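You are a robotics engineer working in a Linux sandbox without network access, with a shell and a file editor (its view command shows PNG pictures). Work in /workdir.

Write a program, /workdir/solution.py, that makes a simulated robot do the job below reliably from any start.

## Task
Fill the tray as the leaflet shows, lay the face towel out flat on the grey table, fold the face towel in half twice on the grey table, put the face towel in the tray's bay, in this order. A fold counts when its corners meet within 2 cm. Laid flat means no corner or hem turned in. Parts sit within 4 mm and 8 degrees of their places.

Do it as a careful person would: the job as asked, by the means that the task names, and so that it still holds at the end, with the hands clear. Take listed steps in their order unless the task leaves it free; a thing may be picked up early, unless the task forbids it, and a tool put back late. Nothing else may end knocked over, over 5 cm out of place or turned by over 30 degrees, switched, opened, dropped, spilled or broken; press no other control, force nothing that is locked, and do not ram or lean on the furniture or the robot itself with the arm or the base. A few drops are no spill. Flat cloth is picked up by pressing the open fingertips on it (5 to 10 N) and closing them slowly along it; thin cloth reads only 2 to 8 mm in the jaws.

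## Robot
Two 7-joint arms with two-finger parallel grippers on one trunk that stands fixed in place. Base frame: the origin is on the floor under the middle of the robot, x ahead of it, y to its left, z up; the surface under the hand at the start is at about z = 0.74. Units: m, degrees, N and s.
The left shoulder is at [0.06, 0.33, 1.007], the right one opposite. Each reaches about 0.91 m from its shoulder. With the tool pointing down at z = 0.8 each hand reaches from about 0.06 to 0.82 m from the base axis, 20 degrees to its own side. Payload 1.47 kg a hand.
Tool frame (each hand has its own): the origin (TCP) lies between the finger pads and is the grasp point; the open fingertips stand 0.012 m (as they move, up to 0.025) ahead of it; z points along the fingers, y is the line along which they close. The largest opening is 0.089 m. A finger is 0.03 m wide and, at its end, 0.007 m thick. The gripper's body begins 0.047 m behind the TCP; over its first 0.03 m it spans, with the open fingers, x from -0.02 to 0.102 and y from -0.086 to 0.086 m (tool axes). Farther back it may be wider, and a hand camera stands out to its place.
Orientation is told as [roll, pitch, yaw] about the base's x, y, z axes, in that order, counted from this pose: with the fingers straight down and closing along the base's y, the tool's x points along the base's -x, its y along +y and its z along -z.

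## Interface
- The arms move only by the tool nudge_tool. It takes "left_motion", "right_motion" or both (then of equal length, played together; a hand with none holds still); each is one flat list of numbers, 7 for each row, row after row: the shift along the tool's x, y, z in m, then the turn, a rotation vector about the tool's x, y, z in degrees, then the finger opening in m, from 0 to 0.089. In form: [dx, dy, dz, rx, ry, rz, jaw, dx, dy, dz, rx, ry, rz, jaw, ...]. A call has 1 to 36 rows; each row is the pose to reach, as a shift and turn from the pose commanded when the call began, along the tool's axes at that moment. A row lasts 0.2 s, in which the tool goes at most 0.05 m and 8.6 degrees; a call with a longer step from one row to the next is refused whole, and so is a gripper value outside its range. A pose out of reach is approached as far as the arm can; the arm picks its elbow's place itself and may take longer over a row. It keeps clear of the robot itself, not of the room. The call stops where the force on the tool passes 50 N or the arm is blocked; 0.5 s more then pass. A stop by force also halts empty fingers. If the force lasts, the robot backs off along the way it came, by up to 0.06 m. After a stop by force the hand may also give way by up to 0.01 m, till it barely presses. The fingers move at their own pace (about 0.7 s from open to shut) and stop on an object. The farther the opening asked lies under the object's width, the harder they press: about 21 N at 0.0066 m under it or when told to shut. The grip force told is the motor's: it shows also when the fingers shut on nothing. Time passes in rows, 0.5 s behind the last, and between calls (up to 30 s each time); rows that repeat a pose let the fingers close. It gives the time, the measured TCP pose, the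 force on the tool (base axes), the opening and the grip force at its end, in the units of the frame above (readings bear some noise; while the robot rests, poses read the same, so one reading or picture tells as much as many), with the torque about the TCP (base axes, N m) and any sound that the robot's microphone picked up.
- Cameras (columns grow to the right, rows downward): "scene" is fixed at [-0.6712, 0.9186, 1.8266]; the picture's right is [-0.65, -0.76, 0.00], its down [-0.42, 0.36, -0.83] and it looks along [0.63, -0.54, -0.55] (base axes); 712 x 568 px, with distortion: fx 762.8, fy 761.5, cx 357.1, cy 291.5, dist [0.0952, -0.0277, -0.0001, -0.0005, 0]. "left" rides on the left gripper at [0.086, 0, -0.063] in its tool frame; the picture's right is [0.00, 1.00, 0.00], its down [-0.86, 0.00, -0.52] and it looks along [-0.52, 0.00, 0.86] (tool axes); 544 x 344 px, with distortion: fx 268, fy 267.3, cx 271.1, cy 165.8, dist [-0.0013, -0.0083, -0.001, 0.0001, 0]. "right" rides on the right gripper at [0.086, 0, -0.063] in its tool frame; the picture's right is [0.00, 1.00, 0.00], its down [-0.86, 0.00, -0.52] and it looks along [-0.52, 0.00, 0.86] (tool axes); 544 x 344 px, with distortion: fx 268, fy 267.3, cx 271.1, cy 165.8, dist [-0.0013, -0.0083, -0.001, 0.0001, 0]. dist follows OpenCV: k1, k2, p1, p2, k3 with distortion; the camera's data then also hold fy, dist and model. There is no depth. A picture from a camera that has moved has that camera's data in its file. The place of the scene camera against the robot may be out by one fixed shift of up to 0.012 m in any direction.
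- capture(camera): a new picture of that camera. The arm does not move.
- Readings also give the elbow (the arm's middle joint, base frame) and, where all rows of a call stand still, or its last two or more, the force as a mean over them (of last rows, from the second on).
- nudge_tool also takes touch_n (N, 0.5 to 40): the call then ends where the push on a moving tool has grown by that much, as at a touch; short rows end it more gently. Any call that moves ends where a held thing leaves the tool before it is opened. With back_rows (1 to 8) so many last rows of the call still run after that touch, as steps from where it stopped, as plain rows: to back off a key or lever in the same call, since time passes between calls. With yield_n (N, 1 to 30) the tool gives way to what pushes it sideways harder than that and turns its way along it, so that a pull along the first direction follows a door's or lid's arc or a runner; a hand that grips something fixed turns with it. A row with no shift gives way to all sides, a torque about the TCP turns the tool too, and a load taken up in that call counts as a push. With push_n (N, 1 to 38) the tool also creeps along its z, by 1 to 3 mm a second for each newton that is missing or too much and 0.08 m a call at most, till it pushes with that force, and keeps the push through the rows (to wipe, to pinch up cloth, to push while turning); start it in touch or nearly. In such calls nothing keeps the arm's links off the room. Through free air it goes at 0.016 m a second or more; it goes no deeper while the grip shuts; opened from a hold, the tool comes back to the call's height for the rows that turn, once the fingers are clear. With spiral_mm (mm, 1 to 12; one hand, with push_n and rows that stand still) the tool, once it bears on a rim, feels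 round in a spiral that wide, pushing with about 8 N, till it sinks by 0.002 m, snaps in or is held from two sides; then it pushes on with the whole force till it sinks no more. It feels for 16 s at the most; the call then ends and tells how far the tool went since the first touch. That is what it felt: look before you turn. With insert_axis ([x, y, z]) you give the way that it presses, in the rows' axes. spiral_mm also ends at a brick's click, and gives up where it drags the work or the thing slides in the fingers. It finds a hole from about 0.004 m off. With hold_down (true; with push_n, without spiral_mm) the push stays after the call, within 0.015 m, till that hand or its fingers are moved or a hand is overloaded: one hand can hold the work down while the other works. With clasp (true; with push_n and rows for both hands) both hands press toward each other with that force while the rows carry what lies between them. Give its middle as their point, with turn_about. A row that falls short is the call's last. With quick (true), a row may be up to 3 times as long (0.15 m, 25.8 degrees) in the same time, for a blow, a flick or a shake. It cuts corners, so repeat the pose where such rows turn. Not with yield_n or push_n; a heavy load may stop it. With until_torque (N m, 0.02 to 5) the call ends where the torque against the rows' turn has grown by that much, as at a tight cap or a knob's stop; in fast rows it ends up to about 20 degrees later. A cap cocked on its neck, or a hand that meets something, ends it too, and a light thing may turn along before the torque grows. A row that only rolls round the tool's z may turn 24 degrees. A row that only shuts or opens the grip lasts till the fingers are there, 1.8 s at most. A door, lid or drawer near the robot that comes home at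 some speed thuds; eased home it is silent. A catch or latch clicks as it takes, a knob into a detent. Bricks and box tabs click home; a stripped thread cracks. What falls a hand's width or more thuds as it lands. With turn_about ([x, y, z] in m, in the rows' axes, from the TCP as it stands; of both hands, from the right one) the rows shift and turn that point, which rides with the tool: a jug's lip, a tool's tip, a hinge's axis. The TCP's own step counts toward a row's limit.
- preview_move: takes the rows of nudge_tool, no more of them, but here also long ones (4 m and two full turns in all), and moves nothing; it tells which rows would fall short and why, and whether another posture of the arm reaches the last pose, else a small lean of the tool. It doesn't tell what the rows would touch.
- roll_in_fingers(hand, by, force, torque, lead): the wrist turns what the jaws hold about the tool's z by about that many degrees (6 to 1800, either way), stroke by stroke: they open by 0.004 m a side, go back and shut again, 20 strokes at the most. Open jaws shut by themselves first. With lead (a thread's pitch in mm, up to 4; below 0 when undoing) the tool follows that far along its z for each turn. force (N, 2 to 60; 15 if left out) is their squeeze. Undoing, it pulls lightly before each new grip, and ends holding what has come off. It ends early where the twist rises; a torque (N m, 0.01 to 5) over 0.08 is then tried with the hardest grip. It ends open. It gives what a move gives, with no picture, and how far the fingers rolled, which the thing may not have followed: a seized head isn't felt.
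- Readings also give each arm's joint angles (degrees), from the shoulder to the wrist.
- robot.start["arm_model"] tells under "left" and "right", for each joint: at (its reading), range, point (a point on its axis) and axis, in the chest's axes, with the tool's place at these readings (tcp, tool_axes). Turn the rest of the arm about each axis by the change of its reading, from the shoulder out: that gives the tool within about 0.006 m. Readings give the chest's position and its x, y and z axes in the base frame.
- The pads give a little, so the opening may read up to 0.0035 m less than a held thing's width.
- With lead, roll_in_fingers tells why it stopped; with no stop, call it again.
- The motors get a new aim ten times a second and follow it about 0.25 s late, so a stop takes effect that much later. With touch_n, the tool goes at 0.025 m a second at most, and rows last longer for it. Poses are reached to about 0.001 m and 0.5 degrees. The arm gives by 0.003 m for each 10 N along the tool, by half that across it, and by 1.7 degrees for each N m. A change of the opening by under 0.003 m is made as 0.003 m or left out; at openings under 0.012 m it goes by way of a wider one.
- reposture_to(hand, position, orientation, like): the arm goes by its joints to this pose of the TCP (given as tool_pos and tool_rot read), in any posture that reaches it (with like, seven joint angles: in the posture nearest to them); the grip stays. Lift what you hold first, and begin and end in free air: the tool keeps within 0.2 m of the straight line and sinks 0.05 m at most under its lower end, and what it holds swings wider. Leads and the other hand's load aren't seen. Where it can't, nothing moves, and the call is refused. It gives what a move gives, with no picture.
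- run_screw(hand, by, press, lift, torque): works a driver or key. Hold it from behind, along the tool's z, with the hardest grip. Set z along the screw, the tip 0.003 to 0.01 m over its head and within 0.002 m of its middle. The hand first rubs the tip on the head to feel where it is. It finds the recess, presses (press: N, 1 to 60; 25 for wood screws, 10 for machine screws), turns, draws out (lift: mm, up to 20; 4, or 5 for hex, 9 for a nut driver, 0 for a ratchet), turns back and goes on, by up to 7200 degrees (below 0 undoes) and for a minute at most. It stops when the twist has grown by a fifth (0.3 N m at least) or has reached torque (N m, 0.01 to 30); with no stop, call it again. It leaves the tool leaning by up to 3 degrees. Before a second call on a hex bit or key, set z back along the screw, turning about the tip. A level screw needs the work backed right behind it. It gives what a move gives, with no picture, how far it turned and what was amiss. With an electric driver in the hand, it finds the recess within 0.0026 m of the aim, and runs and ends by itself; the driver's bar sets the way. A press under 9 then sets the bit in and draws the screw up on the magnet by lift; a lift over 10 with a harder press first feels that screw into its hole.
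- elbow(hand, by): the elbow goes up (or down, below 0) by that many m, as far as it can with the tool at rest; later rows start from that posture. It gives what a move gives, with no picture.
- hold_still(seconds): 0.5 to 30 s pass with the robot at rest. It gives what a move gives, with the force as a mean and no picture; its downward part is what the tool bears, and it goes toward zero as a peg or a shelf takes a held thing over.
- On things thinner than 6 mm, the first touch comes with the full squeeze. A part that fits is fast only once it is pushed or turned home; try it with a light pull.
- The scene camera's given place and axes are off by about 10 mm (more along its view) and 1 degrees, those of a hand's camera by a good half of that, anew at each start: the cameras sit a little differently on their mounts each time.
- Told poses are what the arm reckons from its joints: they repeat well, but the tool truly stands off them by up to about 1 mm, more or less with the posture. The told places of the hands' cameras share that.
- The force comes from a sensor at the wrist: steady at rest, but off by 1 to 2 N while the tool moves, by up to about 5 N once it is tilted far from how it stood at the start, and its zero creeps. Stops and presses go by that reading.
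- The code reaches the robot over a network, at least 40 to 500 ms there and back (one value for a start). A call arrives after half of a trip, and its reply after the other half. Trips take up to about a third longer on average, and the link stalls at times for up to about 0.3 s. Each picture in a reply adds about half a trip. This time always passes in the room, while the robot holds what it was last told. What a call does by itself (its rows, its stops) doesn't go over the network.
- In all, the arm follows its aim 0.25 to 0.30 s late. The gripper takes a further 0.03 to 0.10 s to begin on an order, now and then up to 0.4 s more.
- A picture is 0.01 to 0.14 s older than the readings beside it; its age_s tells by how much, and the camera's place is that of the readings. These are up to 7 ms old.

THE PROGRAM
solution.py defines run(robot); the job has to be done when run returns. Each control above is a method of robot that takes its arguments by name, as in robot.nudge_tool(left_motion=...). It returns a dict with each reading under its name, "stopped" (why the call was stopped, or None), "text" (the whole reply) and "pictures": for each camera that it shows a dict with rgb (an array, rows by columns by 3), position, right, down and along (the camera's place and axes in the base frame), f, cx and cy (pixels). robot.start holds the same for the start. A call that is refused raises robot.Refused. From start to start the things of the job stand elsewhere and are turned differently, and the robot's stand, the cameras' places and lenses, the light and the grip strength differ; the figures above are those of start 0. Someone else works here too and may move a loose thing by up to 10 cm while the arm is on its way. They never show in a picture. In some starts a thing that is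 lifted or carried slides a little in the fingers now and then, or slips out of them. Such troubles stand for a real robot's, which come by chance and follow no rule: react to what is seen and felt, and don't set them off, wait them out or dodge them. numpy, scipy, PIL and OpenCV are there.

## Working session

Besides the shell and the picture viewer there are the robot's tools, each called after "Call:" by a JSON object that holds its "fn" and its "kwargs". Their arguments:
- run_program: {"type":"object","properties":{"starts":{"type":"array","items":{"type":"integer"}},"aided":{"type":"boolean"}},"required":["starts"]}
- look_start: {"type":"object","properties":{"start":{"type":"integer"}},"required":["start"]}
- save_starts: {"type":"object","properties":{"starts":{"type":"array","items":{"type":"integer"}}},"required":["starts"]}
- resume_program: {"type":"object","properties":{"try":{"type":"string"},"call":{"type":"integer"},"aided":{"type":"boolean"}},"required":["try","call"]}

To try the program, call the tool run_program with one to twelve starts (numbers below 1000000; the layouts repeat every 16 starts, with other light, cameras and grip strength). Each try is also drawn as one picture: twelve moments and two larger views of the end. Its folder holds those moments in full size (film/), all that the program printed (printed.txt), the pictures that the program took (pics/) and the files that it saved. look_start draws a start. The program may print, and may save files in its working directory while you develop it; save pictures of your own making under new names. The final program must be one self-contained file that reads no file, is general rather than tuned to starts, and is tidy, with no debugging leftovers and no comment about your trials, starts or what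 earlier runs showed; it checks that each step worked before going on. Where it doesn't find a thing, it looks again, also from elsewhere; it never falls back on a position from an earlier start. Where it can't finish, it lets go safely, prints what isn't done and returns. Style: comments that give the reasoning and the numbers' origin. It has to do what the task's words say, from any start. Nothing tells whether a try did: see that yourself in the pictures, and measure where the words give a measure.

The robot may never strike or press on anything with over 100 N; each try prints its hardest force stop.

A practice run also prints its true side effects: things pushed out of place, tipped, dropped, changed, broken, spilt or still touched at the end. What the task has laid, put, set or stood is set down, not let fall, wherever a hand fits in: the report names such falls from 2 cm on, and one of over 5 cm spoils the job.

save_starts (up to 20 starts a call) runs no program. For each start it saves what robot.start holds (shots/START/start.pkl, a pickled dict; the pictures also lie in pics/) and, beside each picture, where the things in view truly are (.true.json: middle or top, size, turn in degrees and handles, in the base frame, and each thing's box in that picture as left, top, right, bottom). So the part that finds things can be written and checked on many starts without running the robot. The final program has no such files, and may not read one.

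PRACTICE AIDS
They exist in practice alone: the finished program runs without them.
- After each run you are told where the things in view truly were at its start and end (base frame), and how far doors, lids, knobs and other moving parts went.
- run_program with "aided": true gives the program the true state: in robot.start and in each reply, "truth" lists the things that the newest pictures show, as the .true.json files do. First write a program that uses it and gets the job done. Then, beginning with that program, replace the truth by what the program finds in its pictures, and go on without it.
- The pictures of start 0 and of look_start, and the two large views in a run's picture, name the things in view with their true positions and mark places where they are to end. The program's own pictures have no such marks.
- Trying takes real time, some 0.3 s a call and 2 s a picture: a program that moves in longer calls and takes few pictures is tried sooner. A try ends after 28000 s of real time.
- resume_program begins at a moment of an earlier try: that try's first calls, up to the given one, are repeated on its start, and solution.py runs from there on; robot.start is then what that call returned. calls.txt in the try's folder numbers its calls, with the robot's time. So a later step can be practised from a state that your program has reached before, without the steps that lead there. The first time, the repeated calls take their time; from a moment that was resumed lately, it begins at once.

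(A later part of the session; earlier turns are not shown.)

View /workdir/tmp/m.png

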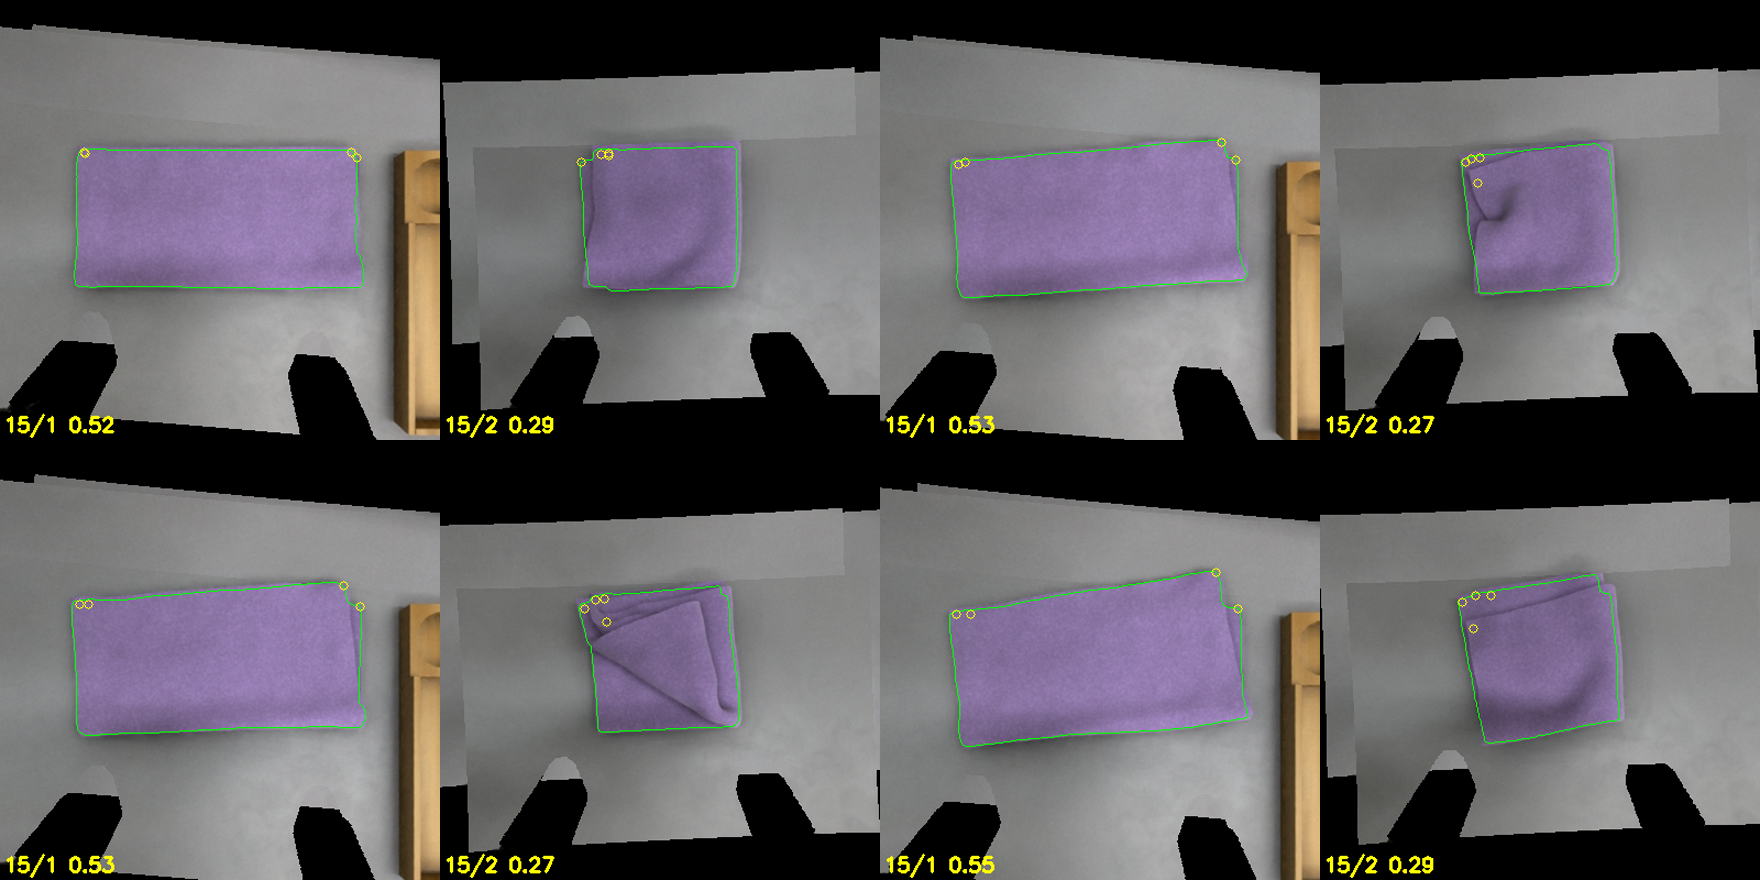

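```bash
cd /workdir && wc -l src/*.py dev/*.py && cat src/10_geometry.py src/20_view.py
```

```text
   185 src/10_geometry.py
   121 src/20_view.py
   126 src/30_robot.py
   229 src/40_things.py
   119 src/45_cloth.py
   228 src/50_room.py
   201 src/60_fill.py
   236 src/70_towel.py
    62 src/80_fold.py
   158 dev/base.py
    25 dev/col.py
    23 dev/crop.py
    28 dev/e1.py
    24 dev/e10.py
     5 dev/e11.py
    26 dev/e12.py
    27 dev/e2.py
    32 dev/e3.py
    29 dev/e4.py
    29 dev/e5.py
    12 dev/e6.py
    30 dev/e7.py
    26 dev/e8.py
    17 dev/e9.py
     5 dev/f1.py
    54 dev/fit_dims.py
     6 dev/g1.py
    80 dev/hooks.py
    25 dev/layouts.py
     9 dev/lib.py
     5 dev/looks.py
    15 dev/mont.py
    23 dev/ov.py
    29 dev/st1.py
     3 dev/t.py
    16 dev/view.py
  2268 total
from collections import namedtuple
from functools import cached_property

import cv2
import numpy as np
from scipy import ndimage
from scipy.optimize import least_squares
from scipy.spatial.transform import Rotation

# ---------------------------------------------------------------------------------------
# Geometry. Metres and degrees in the robot's base frame unless said otherwise.
# ---------------------------------------------------------------------------------------

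TABLE = 0.74                                  # height of the table top, from the job's data
UP = np.array([0.0, 0.0, 1.0])
HANDS = ("left", "right")
OTHER = {"left": "right", "right": "left"}
SHOULDER = {"left": np.array([0.06, 0.33, 1.007]), "right": np.array([0.06, -0.33, 1.007])}
FINGERS_DOWN = np.diag([-1.0, 1.0, -1.0])     # the tool's axes at roll = pitch = yaw = 0
OPEN = 0.089
CAMERA_AT = np.array([0.086, 0.0, -0.063])    # a hand's camera in its tool frame
CAMERA_PITCH = 31.3                           # its view against the fingers: asin(0.52)

# A hand's pose, told by the point midway between the fingertips: they touch things first.
Pose = namedtuple("Pose", "tip axes jaw")


class Unfinished(Exception):
    """A step cannot be done; the text says why."""


def best_of(options):
    """The option whose first entry, its score, is the highest."""
    return max(options, key=lambda option: option[0])


def unit(v):
    return np.asarray(v, float) / max(np.linalg.norm(v), 1e-12)


def level(v):
    """The horizontal part of a vector."""
    return np.array([v[0], v[1], 0.0])


def at_height(p, z):
    return np.array([p[0], p[1], z])


def span(v):
    """Horizontal length."""
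    return float(np.hypot(v[0], v[1]))


def heading(degrees):
    return np.array([np.cos(np.radians(degrees)), np.sin(np.radians(degrees)), 0.0])


def bearing(v):
    return float(np.degrees(np.arctan2(v[1], v[0])))


def wrap(degrees):
    return (degrees + 180.0) % 360.0 - 180.0


def turn(vector):
    """Rotation matrix of a rotation vector in degrees."""
    return Rotation.from_rotvec(vector, degrees=True).as_matrix()


def leaned(axes, by, toward):
    """The same tool axes with the fingers swung from straight down toward a bearing."""
    return turn(np.cross(heading(toward), UP) * by) @ axes


def facing(yaw, lean=0.0, toward=0.0):
    """Tool axes with the camera looking along the bearing yaw and the jaws closing across it."""
    return leaned(turn(UP * yaw) @ FINGERS_DOWN, lean, toward)


def yaw_and_swing(axes):
    """Splits tool axes into a yaw about the vertical and the swing (rotation vector) after it."""
    pivot = np.cross(-UP, axes[:, 2])
    swing = unit(pivot) * np.degrees(np.arctan2(np.linalg.norm(pivot), -axes[2, 2]))
    return bearing(turn(-swing) @ -axes[:, 0]), swing


def tip_lead(jaw):
    """How far the fingertips stand ahead of the TCP. They swing on 55 mm links, which gives
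    the stated 12 mm when open and 25 mm at most."""
    return np.sqrt(0.055 ** 2 - (jaw / 2 - 0.0086) ** 2) - 0.030


def tcp_of(pose):
    return pose.tip - pose.axes[:, 2] * tip_lead(pose.jaw)


def opened(pose, jaw):
    """The pose after the jaws alone have moved: the TCP stays, the fingertips swing."""
    return Pose(tcp_of(pose) + pose.axes[:, 2] * tip_lead(jaw), pose.axes, jaw)


def raised(pose, by):
    return pose._replace(tip=pose.tip + UP * by)


def at_least(pose, z):
    return raised(pose, max(0.0, z - pose.tip[2]))


def stretch_of(hand, pose):
    """From the shoulder to the wrist joint, which by the arm model lies 0.247 behind the TCP
    and 0.076 off the tool's axis."""
    along = pose.axes[:, 2]
    v = tcp_of(pose) - 0.247 * along - SHOULDER[hand]
    axial = v @ along
    return np.hypot(axial, np.linalg.norm(v - axial * along) - 0.076)


def in_reach(hand, pose):
    """The elbow allows a stretch of 0.12 to 0.649; near both ends the arm moves badly."""
    return 0.17 < stretch_of(hand, pose) < 0.632


def wrist_twist(hand, pose):
    """The yaw against the arm's own bearing, 0 to 360: the last joint ends near 0 and 360."""
    return (yaw_and_swing(pose.axes)[0] - bearing(pose.tip - SHOULDER[hand])) % 360.0


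def twist_ok(hand, pose, margin=25.0):
    return margin < wrist_twist(hand, pose) < 360.0 - margin


def reaching(hand, tip, axes, jaw):
    """The pose asked for, leaned from or toward the shoulder just as far as the reach needs."""
    tip = np.asarray(tip, float)
    way = -1 if stretch_of(hand, Pose(tip, axes, jaw)) < 0.4 else 1
    for lean in range(0, 66):
        pose = Pose(tip, leaned(axes, way * lean, bearing(tip - SHOULDER[hand])), jaw)
        if in_reach(hand, pose):
            break
    return pose


def drawn_in(hand, pose):
    """A pose on the way somewhere, shifted level toward the shoulder as far as the reach needs."""
    for _ in range(30):
        if stretch_of(hand, pose) < 0.632:
            break
        pose = pose._replace(tip=pose.tip + 0.005 * unit(level(SHOULDER[hand] - pose.tip)))
    return pose


def looking(hand, target, distance, yaw):
    """The pose that shows a target to a hand's camera from straight above, or else swung round
    the target toward or away from the shoulder as far as an easy reach needs."""
    target = np.asarray(target, float)
    axes = facing(yaw, CAMERA_PITCH, yaw + 180.0)
    offset = UP * distance + axes @ (UP * tip_lead(OPEN) - CAMERA_AT)
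    for by in sorted(range(-40, 61, 2), key=abs):
        swing = leaned(np.eye(3), by, bearing(target - SHOULDER[hand]))
        pose = Pose(target + swing @ offset, swing @ axes, OPEN)
        if 0.27 < stretch_of(hand, pose) < 0.62:
            break
    return pose


def hand_balls(pose):
    """Centres and radii of balls that cover a gripper, as the other hand's camera shows it:
    x, y in the tool's axes, distance behind the fingertips, radius."""
    pad, link = pose.jaw / 2 + 0.006, 0.05 + 0.3 * pose.jaw
    paired = [(x, pad, back, 0.007) for x in (-0.008, 0.008) for back in (0.007, 0.02, 0.033)]
    paired += [(0, pad + 0.002, 0.047, 0.013), (0, (pad + link) / 2, 0.062, 0.011),
               (0, link, 0.078, 0.011), (0, 0.028, 0.089, 0.028), (0, 0.02, 0.13, 0.036)]
    single = [(0, 0, 0.089, 0.028), (0, 0, 0.18, 0.046), (0, 0, 0.24, 0.06),     # palm, wrist
              (-0.04, 0, 0.12, 0.025), (0.06, 0, 0.125, 0.012), (0.095, 0, 0.097, 0.023)]
    balls = np.vstack([paired, np.array(paired) * [1, -1, 1, 1], single])
    return pose.tip + (balls[:, :3] * [1, 1, -1]) @ pose.axes.T, balls[:, 3]


def hands_gap(one, other):
    (centres, radii), (others, their_radii) = hand_balls(one), hand_balls(other)
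    return float((np.linalg.norm(centres[:, None] - others, axis=2) - radii[:, None] - their_radii).min())


# ---------------------------------------------------------------------------------------
# Pictures
# ---------------------------------------------------------------------------------------

# A tint is (ln red/green, ln blue/green) against the grey of the table, which takes out both
# shade and the camera's colour cast. Each stuff has a range of hues (the tint's angle, in
# degrees) and of strengths (its length), set round the tint that it shows in the pictures.
STUFF = {
    "wood": ((-74, -54), (0.25, 0.85)),       # (0.22, -0.45)
    "towel": ((42, 85), (0.17, 0.80)),        # (0.18, 0.35)
    "yellow": ((-92, -75), (0.50, 2.00)),     # (0.13, -0.76)
    "pink": ((-12, 28), (0.30, 1.20)),        # (0.52, 0.08)
    "orange": ((-64, -30), (0.72, 2.50)),     # (0.61, -0.77)
    "green": ((-160, -110), (0.35, 1.50)),    # (-0.48, -0.53)
    "blue": ((110, 150), (0.28, 1.20)),       # (-0.30, 0.35)
    "grey": ((-180, 180), (0.00, 0.13)),
}


def sample(image, pixels):
    """The image between its pixels; NaN outside it."""
    flat = np.asarray(pixels, np.float32).reshape(-1, 2)
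    values = ndimage.map_coordinates(image, flat.T[::-1], np.float32, order=1, cval=np.nan)
    return values.reshape(np.shape(pixels)[:-1])


class View:
    """One picture of a hand's camera. mount is that camera's error on its mount (a shift and
    a rotation vector in its own axes); it is shared, so older views gain from a calibration."""

    def __init__(self, picture, mount, pose):
        self.mount, self.pose = mount, pose
        self.told_place = np.asarray(picture["position"], float)
        told = np.column_stack([picture[k] for k in ("right", "down", "along")])
        self.told_axes = Rotation.from_matrix(told).as_matrix()
        self.focal = np.array([picture["f"], picture.get("fy", picture["f"])])
        self.centre = np.array([picture["cx"], picture["cy"]])
        self.dist = np.asarray(picture.get("dist", np.zeros(5)), float)

        # Exposure and cast change with each picture. The table is the commonest near-grey
        # in it; no cast is stronger than 0.16, and the 2 levels added calm the darkest pixels.
        rgb = np.asarray(picture["rgb"], np.float32) + 2.0
        few = rgb[::4, ::4].reshape(-1, 3)
        cast = np.log(few[:, ::2] / few[:, 1:2]) - [0.02, -0.06]
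        greys = few[(np.abs(cast).max(1) < 0.16) & (few[:, 1] > 50)]
        self.rgb = rgb / (np.median(greys, 0) if len(greys) > 200 else np.float32(120.0))
        smooth = cv2.GaussianBlur(self.rgb, (0, 0), 0.8)
        self.light, self.white = smooth.mean(2), smooth.min(2)
        self.warmth = smooth[..., 0] - smooth[..., 2]
        red, blue = (np.log(smooth[..., k] / smooth[..., 1]) for k in (0, 2))
        self.hue, self.strength = np.degrees(np.arctan2(blue, red)), np.hypot(red, blue)

        # The hand's own fingers: black, and reaching in from the picture's lower edge.
        dark = (self.light < 0.42) & (self.strength < 0.22)
        dark[:len(dark) // 2] = False
        parts = ndimage.label(ndimage.binary_opening(dark, iterations=2))[0]
        fingers = np.isin(parts, parts[-3]) & (parts > 0)
        self.hidden = ndimage.binary_dilation(ndimage.binary_fill_holes(fingers), iterations=4)

    def masked(self, image):
        return np.where(self.hidden, np.float32(np.nan), image.astype(np.float32))

    def shows(self, stuff):
        """1 where the picture has that stuff's colour, 0 where not, NaN behind the fingers."""
        (low, high), (weak, strong) = STUFF[stuff]
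        return self.masked((self.hue >= low) & (self.hue <= high) & (self.light > 0.12)
                           & (self.strength >= weak) & (self.strength <= strong))

    def frame(self, mount=None):
        mount = self.mount if mount is None else mount
        return self.told_place + self.told_axes @ mount[:3], self.told_axes @ turn(mount[3:])

    @property
    def place(self):
        return self.frame()[0]

    def project(self, points, mount=None):
        """Pixels of points (any shape, last axis xyz)."""
        place, axes = self.frame(mount)
        local = (np.asarray(points) - place) @ axes
        depth = np.maximum(local[..., 2], 1e-3)
        x, y = local[..., 0] / depth, local[..., 1] / depth
        k1, k2, p1, p2, k3 = self.dist
        r2 = np.minimum(x * x + y * y, 2.0)   # the lens model only holds inside the picture
        radial = 1 + r2 * (k1 + r2 * (k2 + r2 * k3))
        bent = [x * radial + 2 * p1 * x * y + p2 * (r2 + 2 * x * x),
                y * radial + 2 * p2 * x * y + p1 * (r2 + 2 * y * y)]
        return np.stack(bent, -1) * self.focal + self.centre

    def on_plane(self, pixels, z):
        """Where the rays of pixels meet the level plane at height z."""
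        pixels = np.asarray(pixels, float)
        ideal = cv2.undistortPoints(((pixels - self.centre) / self.focal).reshape(-1, 1, 2),
                                    np.eye(3), self.dist).reshape(-1, 2)
        place, axes = self.frame()
        rays = np.column_stack([ideal, np.ones(len(ideal))]) @ axes.T
        reach = (z - place[2]) / np.minimum(rays[:, 2], -1e-3)
        return (place + rays * reach[:, None]).reshape(pixels.shape[:-1] + (3,))

    def at(self, image, points):
        """The image's values where points appear in it."""
        return sample(image, self.project(points))

    def edges(self, image, points, outward, reach, least):
        """Looks up to reach pixels to both sides of a model's level edge for the steepest
        outward fall of the image, if it is at least that much a pixel. Gives which points
        have one, its pixel, and the edge's normal in the picture."""
        here = self.project(points)
        along = self.project(points + 1e-4 * np.cross(UP, outward)) - here
        normal = along[:, ::-1] * [1, -1] / np.linalg.norm(along, axis=1, keepdims=True)
        normal *= np.sign(np.sum(normal * (self.project(points + 1e-4 * outward) - here), 1))[:, None]
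        offsets = np.arange(-reach - 1, reach + 1.1, 0.5)
        profile = sample(self.masked(image), here[:, None] + normal[:, None] * offsets[:, None])
        fall = np.nan_to_num(profile[:, :-2] - profile[:, 2:])
        best = 1 + np.argmax(fall[:, 1:-1] * np.exp(-(offsets[2:-2] / reach) ** 2), 1)
        before, peak, after = (fall[np.arange(len(best)), best + k] for k in (-1, 0, 1))
        nudge = np.clip((after - before) / np.maximum(4 * peak - 2 * before - 2 * after, 1e-6), -1, 1)
        found = (peak > least) & np.isfinite(profile[:, np.abs(offsets) <= 4]).all(1)
        return found, here + normal * (offsets[best + 1] + 0.5 * nudge)[:, None], normal
```

```bash
cd /workdir && cat src/30_robot.py src/45_cloth.py
```

```text
# ---------------------------------------------------------------------------------------
# Moving
# ---------------------------------------------------------------------------------------

class Arms:
    """Moves the hands through absolute poses and keeps the newest readings."""

    def __init__(self, robot):
        self.robot = robot
        self.now = robot.start
        self.jaw = {hand: min(OPEN, self.now[hand + "_width"]) for hand in HANDS}
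        self.shut = {hand: False for hand in HANDS}   # squeezing, whatever the poses' jaw says
        self.mount = {hand: np.zeros(6) for hand in HANDS}

    def call(self, control, **arguments):
        reply = getattr(self.robot, control)(**arguments)
        if "left_tool_pos" in reply:
            self.now = reply
        return reply

    def width(self, hand):
        return self.now[hand + "_width"]

    def force(self, hand):
        return np.array(self.now.get(hand + "_mean force", self.now[hand + "_ft_force"]))

    def pose(self, hand):
        """The measured pose, with the opening last asked for."""
        turned = Rotation.from_euler("xyz", self.now[hand + "_tool_rot"], degrees=True)
        axes = turned.as_matrix() @ FINGERS_DOWN
        tip = self.now[hand + "_tool_pos"] + axes[:, 2] * tip_lead(self.jaw[hand])
        return Pose(tip, axes, self.jaw[hand])

    def look(self, hand):
        picture = self.call("capture", camera=hand)["pictures"][hand]
        return View(picture, self.mount[hand], self.pose(hand))

    def play(self, rows, **options):
        """Sends rows (hand: poses) as they are, as shifts and turns from the present pose."""
        for hand, poses in rows.items():
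            here = self.pose(hand)
            flat = []
            for pose in poses:
                flat += list(here.axes.T @ (tcp_of(pose) - tcp_of(here)))
                flat += list(Rotation.from_matrix(here.axes.T @ pose.axes).as_rotvec(degrees=True))
                flat.append(0.0 if self.shut[hand] else min(max(pose.jaw, 0.0), OPEN))
            options[hand + "_motion"] = [float(v) for v in flat]
        reply = self.call("nudge_tool", **options)
        for hand, poses in rows.items():
            self.jaw[hand] = poses[-1].jaw
        return reply

    def legs(self, hand, ways):
        """Each leg to the ways as (start, end, start yaw, end yaw). The yaws are counted on,
        so that the hand turns the way round that its last joint allows."""
        start = self.pose(hand)
        joint = self.now[hand + "_joint angles"][6] * (1 if hand == "left" else -1)
        rough = bearing(start.tip - SHOULDER[hand]) + 180.0 + joint
        yaw = rough + wrap(yaw_and_swing(start.axes)[0] - rough)
        for end in ways:
            goal = bearing(end.tip - SHOULDER[hand]) + wrist_twist(hand, end)
            if abs(wrap(goal - yaw)) < 20.0:
                goal = yaw + wrap(goal - yaw)
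            yield start, end, yaw, goal
            start, yaw = end, goal

    def rows(self, ways, step=0.04, twist=8.0):
        """Rows that take the hands together through their ways (hand: pose or list of poses)
        by at most step metres and twist degrees each."""
        ways = {hand: [w] if isinstance(w, Pose) else w for hand, w in ways.items()}
        rows = {hand: [] for hand in ways}
        for together in zip(*[self.legs(hand, w) for hand, w in ways.items()]):
            count = 1
            for start, end, yaw, goal in together:
                swing = np.linalg.norm(yaw_and_swing(end.axes)[1] - yaw_and_swing(start.axes)[1])
                angle = abs(goal - yaw) + swing
                length = max(np.linalg.norm(end.tip - start.tip),
                             np.linalg.norm(tcp_of(end) - tcp_of(start)))
                count = max(count, int(np.ceil(max(length / step, angle / twist) - 1e-6)))
            for hand, (start, end, yaw, goal) in zip(ways, together):
                first, last = yaw_and_swing(start.axes)[1], yaw_and_swing(end.axes)[1]
                for f in np.arange(1, count + 1) / count:
                    axes = turn(first + f * (last - first)) @ facing(yaw + f * (goal - yaw))
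                    rows[hand].append(Pose(start.tip + f * (end.tip - start.tip), axes,
                                           start.jaw + f * (end.jaw - start.jaw)))
        return rows

    def go(self, ways, step=0.04, twist=8.0, **options):
        """Moves the hands through their ways. Tells whether they got there unstopped."""
        rows = self.rows(ways, step, twist)
        total = len(next(iter(rows.values())))
        for part in np.array_split(np.arange(total), -(-total // 36)):   # 36 rows fit a call
            reply = self.play({hand: [r[i] for i in part] for hand, r in rows.items()}, **options)
            if reply["stopped"] or not all(self.near(h, r[part[-1]]) for h, r in rows.items()):
                return False
        return True

    def grip(self, hand, width):
        """Shuts the jaws on something about that wide. Tells whether they hold it."""
        self.shut[hand] = True
        self.play({hand: [opened(self.pose(hand), width)]})
        return self.holds(hand, width)

    def holds(self, hand, width):
        return -0.005 < self.width(hand) - width < 0.003   # the pads give by up to 3.5 mm

    def release(self, hand, jaw):
        self.shut[hand] = False
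        self.play({hand: [opened(self.pose(hand), jaw)]})

    def unwind(self, hand, pose):
        """Goes to a pose by the joints, into the posture nearest to the one of the start."""
        angles = Rotation.from_matrix(pose.axes @ FINGERS_DOWN).as_euler("xyz", degrees=True)
        try:
            self.call("reposture_to", hand=hand, position=[float(v) for v in tcp_of(pose)],
                      orientation=[float(v) for v in angles],
                      like=list(self.robot.start[hand + "_joint angles"][:6]) + [0.0])
        except self.robot.Refused:
            pass

    def near(self, hand, pose, within=0.012, degrees=3.0):
        here = self.pose(hand)
        angle = np.degrees(Rotation.from_matrix(here.axes.T @ pose.axes).magnitude())
        return np.linalg.norm(here.tip - pose.tip) < within and angle < degrees



# ---------------------------------------------------------------------------------------
# Seeing the towel
# ---------------------------------------------------------------------------------------

SIDE, LAYER = 0.297, 0.006                    # the spread towel's side; the thickness of a layer

# A point of the outline that stands out. inward halves its angle; corner, 0 to 1, tells how
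# much it looks like one of the towel's own corners and not like the end of a fold.
Vertex = namedtuple("Vertex", "point inward corner")


def fit_line(points):
    """A point of the best line through points, and its direction from the first to the last."""
    middle = points.mean(0)
    way = np.linalg.svd(points - middle, full_matrices=False)[2][0]
    return middle, way * np.sign(way @ (points[-1] - points[0]))


def meeting(one, other):
    """Where two level lines cross."""
    (a, u), (b, v) = one, other
    slant = np.cross(u, v)[2]
    return a + u * np.cross(b - a, v)[2] / (slant if abs(slant) > 1e-3 else 1e-3)


class Cloth:
    """The towel in views that differ by a shift of the camera. outline runs round it
    anticlockwise in 1 mm steps, or is None where they don't show it."""

    def __init__(self, views, around):
        self.views, self.outline, pitch = views, None, 0.001
        grid = plan_grid(around[:2] - 0.33, around[:2] + 0.33, pitch, TABLE + LAYER / 2)
        # How purple a pixel is: 0 on the table, 1 on the towel. Half-way is the towel's edge.
        self.purple = [v.masked(np.clip(v.strength * np.cos(np.radians(v.hue - 63)) / 0.39, 0, 1)
                                * (np.abs(v.hue - 63) < 40)) for v in views]
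        plans = [v.at(image, grid) for v, image in zip(views, self.purple)]
        plan = np.nan_to_num(np.fmin.reduce(plans))   # any view that sees past it rules it out
        solid = ndimage.binary_opening(ndimage.gaussian_filter(plan, 0.8) > 0.5)
        rims = cv2.findContours(np.uint8(solid), cv2.RETR_EXTERNAL, cv2.CHAIN_APPROX_NONE)[0]
        rim = max(rims, key=cv2.contourArea, default=None)
        if rim is None or cv2.contourArea(rim) * pitch ** 2 < 0.1 * SIDE ** 2:
            return
        self.share = cv2.contourArea(rim) * pitch ** 2 / SIDE ** 2
        points = ndimage.gaussian_filter1d(grid[rim[:, 0, 1], rim[:, 0, 0]], 1.0, axis=0, mode="wrap")
        if np.cross(points, np.roll(points, -1, 0))[:, 2].sum() < 0:
            points = points[::-1]
        run = np.r_[0, np.cumsum(np.linalg.norm(np.diff(points, axis=0), axis=1))]
        self.outline = np.column_stack([np.interp(np.arange(0, run[-1], pitch), run, c) for c in points.T])
        self.middle = (self.outline.min(0) + self.outline.max(0)) / 2
        # The weave, freed from shading, for matching the views.
        self.weave = []
        for view in views:
            light = np.log(view.rgb.sum(2))
            fine = cv2.GaussianBlur(light, (0, 0), 0.7) - cv2.GaussianBlur(light, (0, 0), 3.0)
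            self.weave.append(view.masked(fine / np.sqrt(cv2.GaussianBlur(fine ** 2, (0, 0), 3.0) + 1e-6)))

    def lift(self, point):
        """The point of the cloth that the view most nearly overhead shows at a place of the
        plan: along that ray, where a 16 mm patch of weave and outline agrees in all views."""
        seeing = [k for k, v in enumerate(self.views) if np.isfinite(v.at(self.purple[k], point))]
        first = min(seeing or [0], key=lambda k: span(self.views[k].place - point))
        eye, heights = self.views[first].place, TABLE + np.arange(-0.004, 0.08, 0.001)
        patch = point + plan_grid((-0.008, -0.008), (0.0081, 0.0081), 0.001, 0.0).reshape(-1, 3)
        rays = eye + (patch - eye) * ((heights - eye[2]) / (point[2] - eye[2]))[:, None, None]
        weave, purple = (np.array([v.at(image, rays) for v, image in zip(self.views, images)])
                         for images in (self.weave, self.purple))
        misses = np.nan_to_num(((weave - weave[first]) * purple[first]) ** 2, nan=1.5)
        misses += np.nan_to_num(10 * (purple - purple[first]) ** 2)
        return rays[np.argmin(misses.sum((0, 2)))].mean(0)

    def stretch(self, first, last):
        return self.outline[np.arange(first, last) % len(self.outline)]

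    @cached_property
    def vertices(self):
        """Where the outline turns by 30 degrees or more within 20 mm to each side."""
        before, after = (np.roll(self.outline, k, 0) - self.outline for k in (20, -20))
        bend = np.degrees(np.arctan2(np.cross(after, before)[:, 2], -np.sum(before * after, 1)))
        found = []
        for k in np.flatnonzero((bend > 30) & (bend == ndimage.maximum_filter1d(bend, 41, mode="wrap"))):
            sides = self.stretch(k - 36, k - 5), self.stretch(k + 6, k + 37)
            lines = [fit_line(side) for side in sides]
            angle = np.degrees(np.arccos(np.clip(-lines[0][1] @ lines[1][1], -1, 1)))
            crooked = max(np.abs(np.cross(s - a, u)[:, 2]).max() for s, (a, u) in zip(sides, lines))
            blunt = span(meeting(*lines) - self.outline[k])
            inward = unit(lines[1][1] - lines[0][1])
            near, far = (self.lift(self.outline[k] + inward * d) for d in (0.012, 0.028))
            # A corner is square, sharp, straight-sided and one layer high.
            odd = [(angle - 90) / 20, max(blunt - 0.002, 0) / 0.005, crooked / 0.004,
                   max(near[2] - TABLE - LAYER - 0.002, 0) / 0.003, max(far[2] - TABLE - LAYER, 0) / 0.016]
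            found.append(Vertex(near - inward * 0.012, inward, float(np.exp(-np.sum(np.square(odd)) / 2))))
            self.notes = getattr(self, 'notes', []) + [(angle, blunt * 1e3, crooked * 1e3, (near[2] - TABLE) * 1e3, (far[2] - TABLE) * 1e3)]  #DEV
        return found

    def quadrangle(self):
        """The corners of the four lines that the outline follows, anticlockwise from the near
        right one, and how far the outline strays from those lines."""
        box = cv2.boxPoints(cv2.minAreaRect(np.float32(self.outline[:, :2])))
        ends = sorted(np.argmin(np.linalg.norm(self.outline[:, :2] - b, axis=1)) for b in box)
        ends.append(ends[0] + len(self.outline))
        if np.diff(ends).min() < 40:
            return None, 1.0
        sides = [self.stretch(a, b) for a, b in zip(ends, ends[1:])]
        lines = [fit_line(side[8:-8]) for side in sides]
        corners = np.array([meeting(lines[k - 1], lines[k]) for k in range(4)])
        stray = max(np.abs(np.cross(s - a, u)[:, 2]).max() for s, (a, u) in zip(sides, lines))
        stray = max(stray, *(span(c - s[0]) for c, s in zip(corners, sides)))
        return np.roll(corners, -np.argmin(corners[:, 0] + corners[:, 1]), 0), stray

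    def flat(self):
        """The corners if it lies spread out, else None. Cloth does not stretch, so a fold or a
        ridge shows as a short side or a dent, and a turned-in corner is blunt or thick."""
        corners, stray = self.quadrangle()
        if corners is None or sum(v.corner > 0.65 for v in self.vertices) < 4:
            return None
        sides = np.linalg.norm(corners - np.roll(corners, 1, 0), axis=1)
        log('  quad', rnd(sides), 'stray %.4f share %.3f' % (stray, self.share))  #DEV
        return corners if stray < 0.0055 and sides.min() > SIDE - 0.008 else None
```

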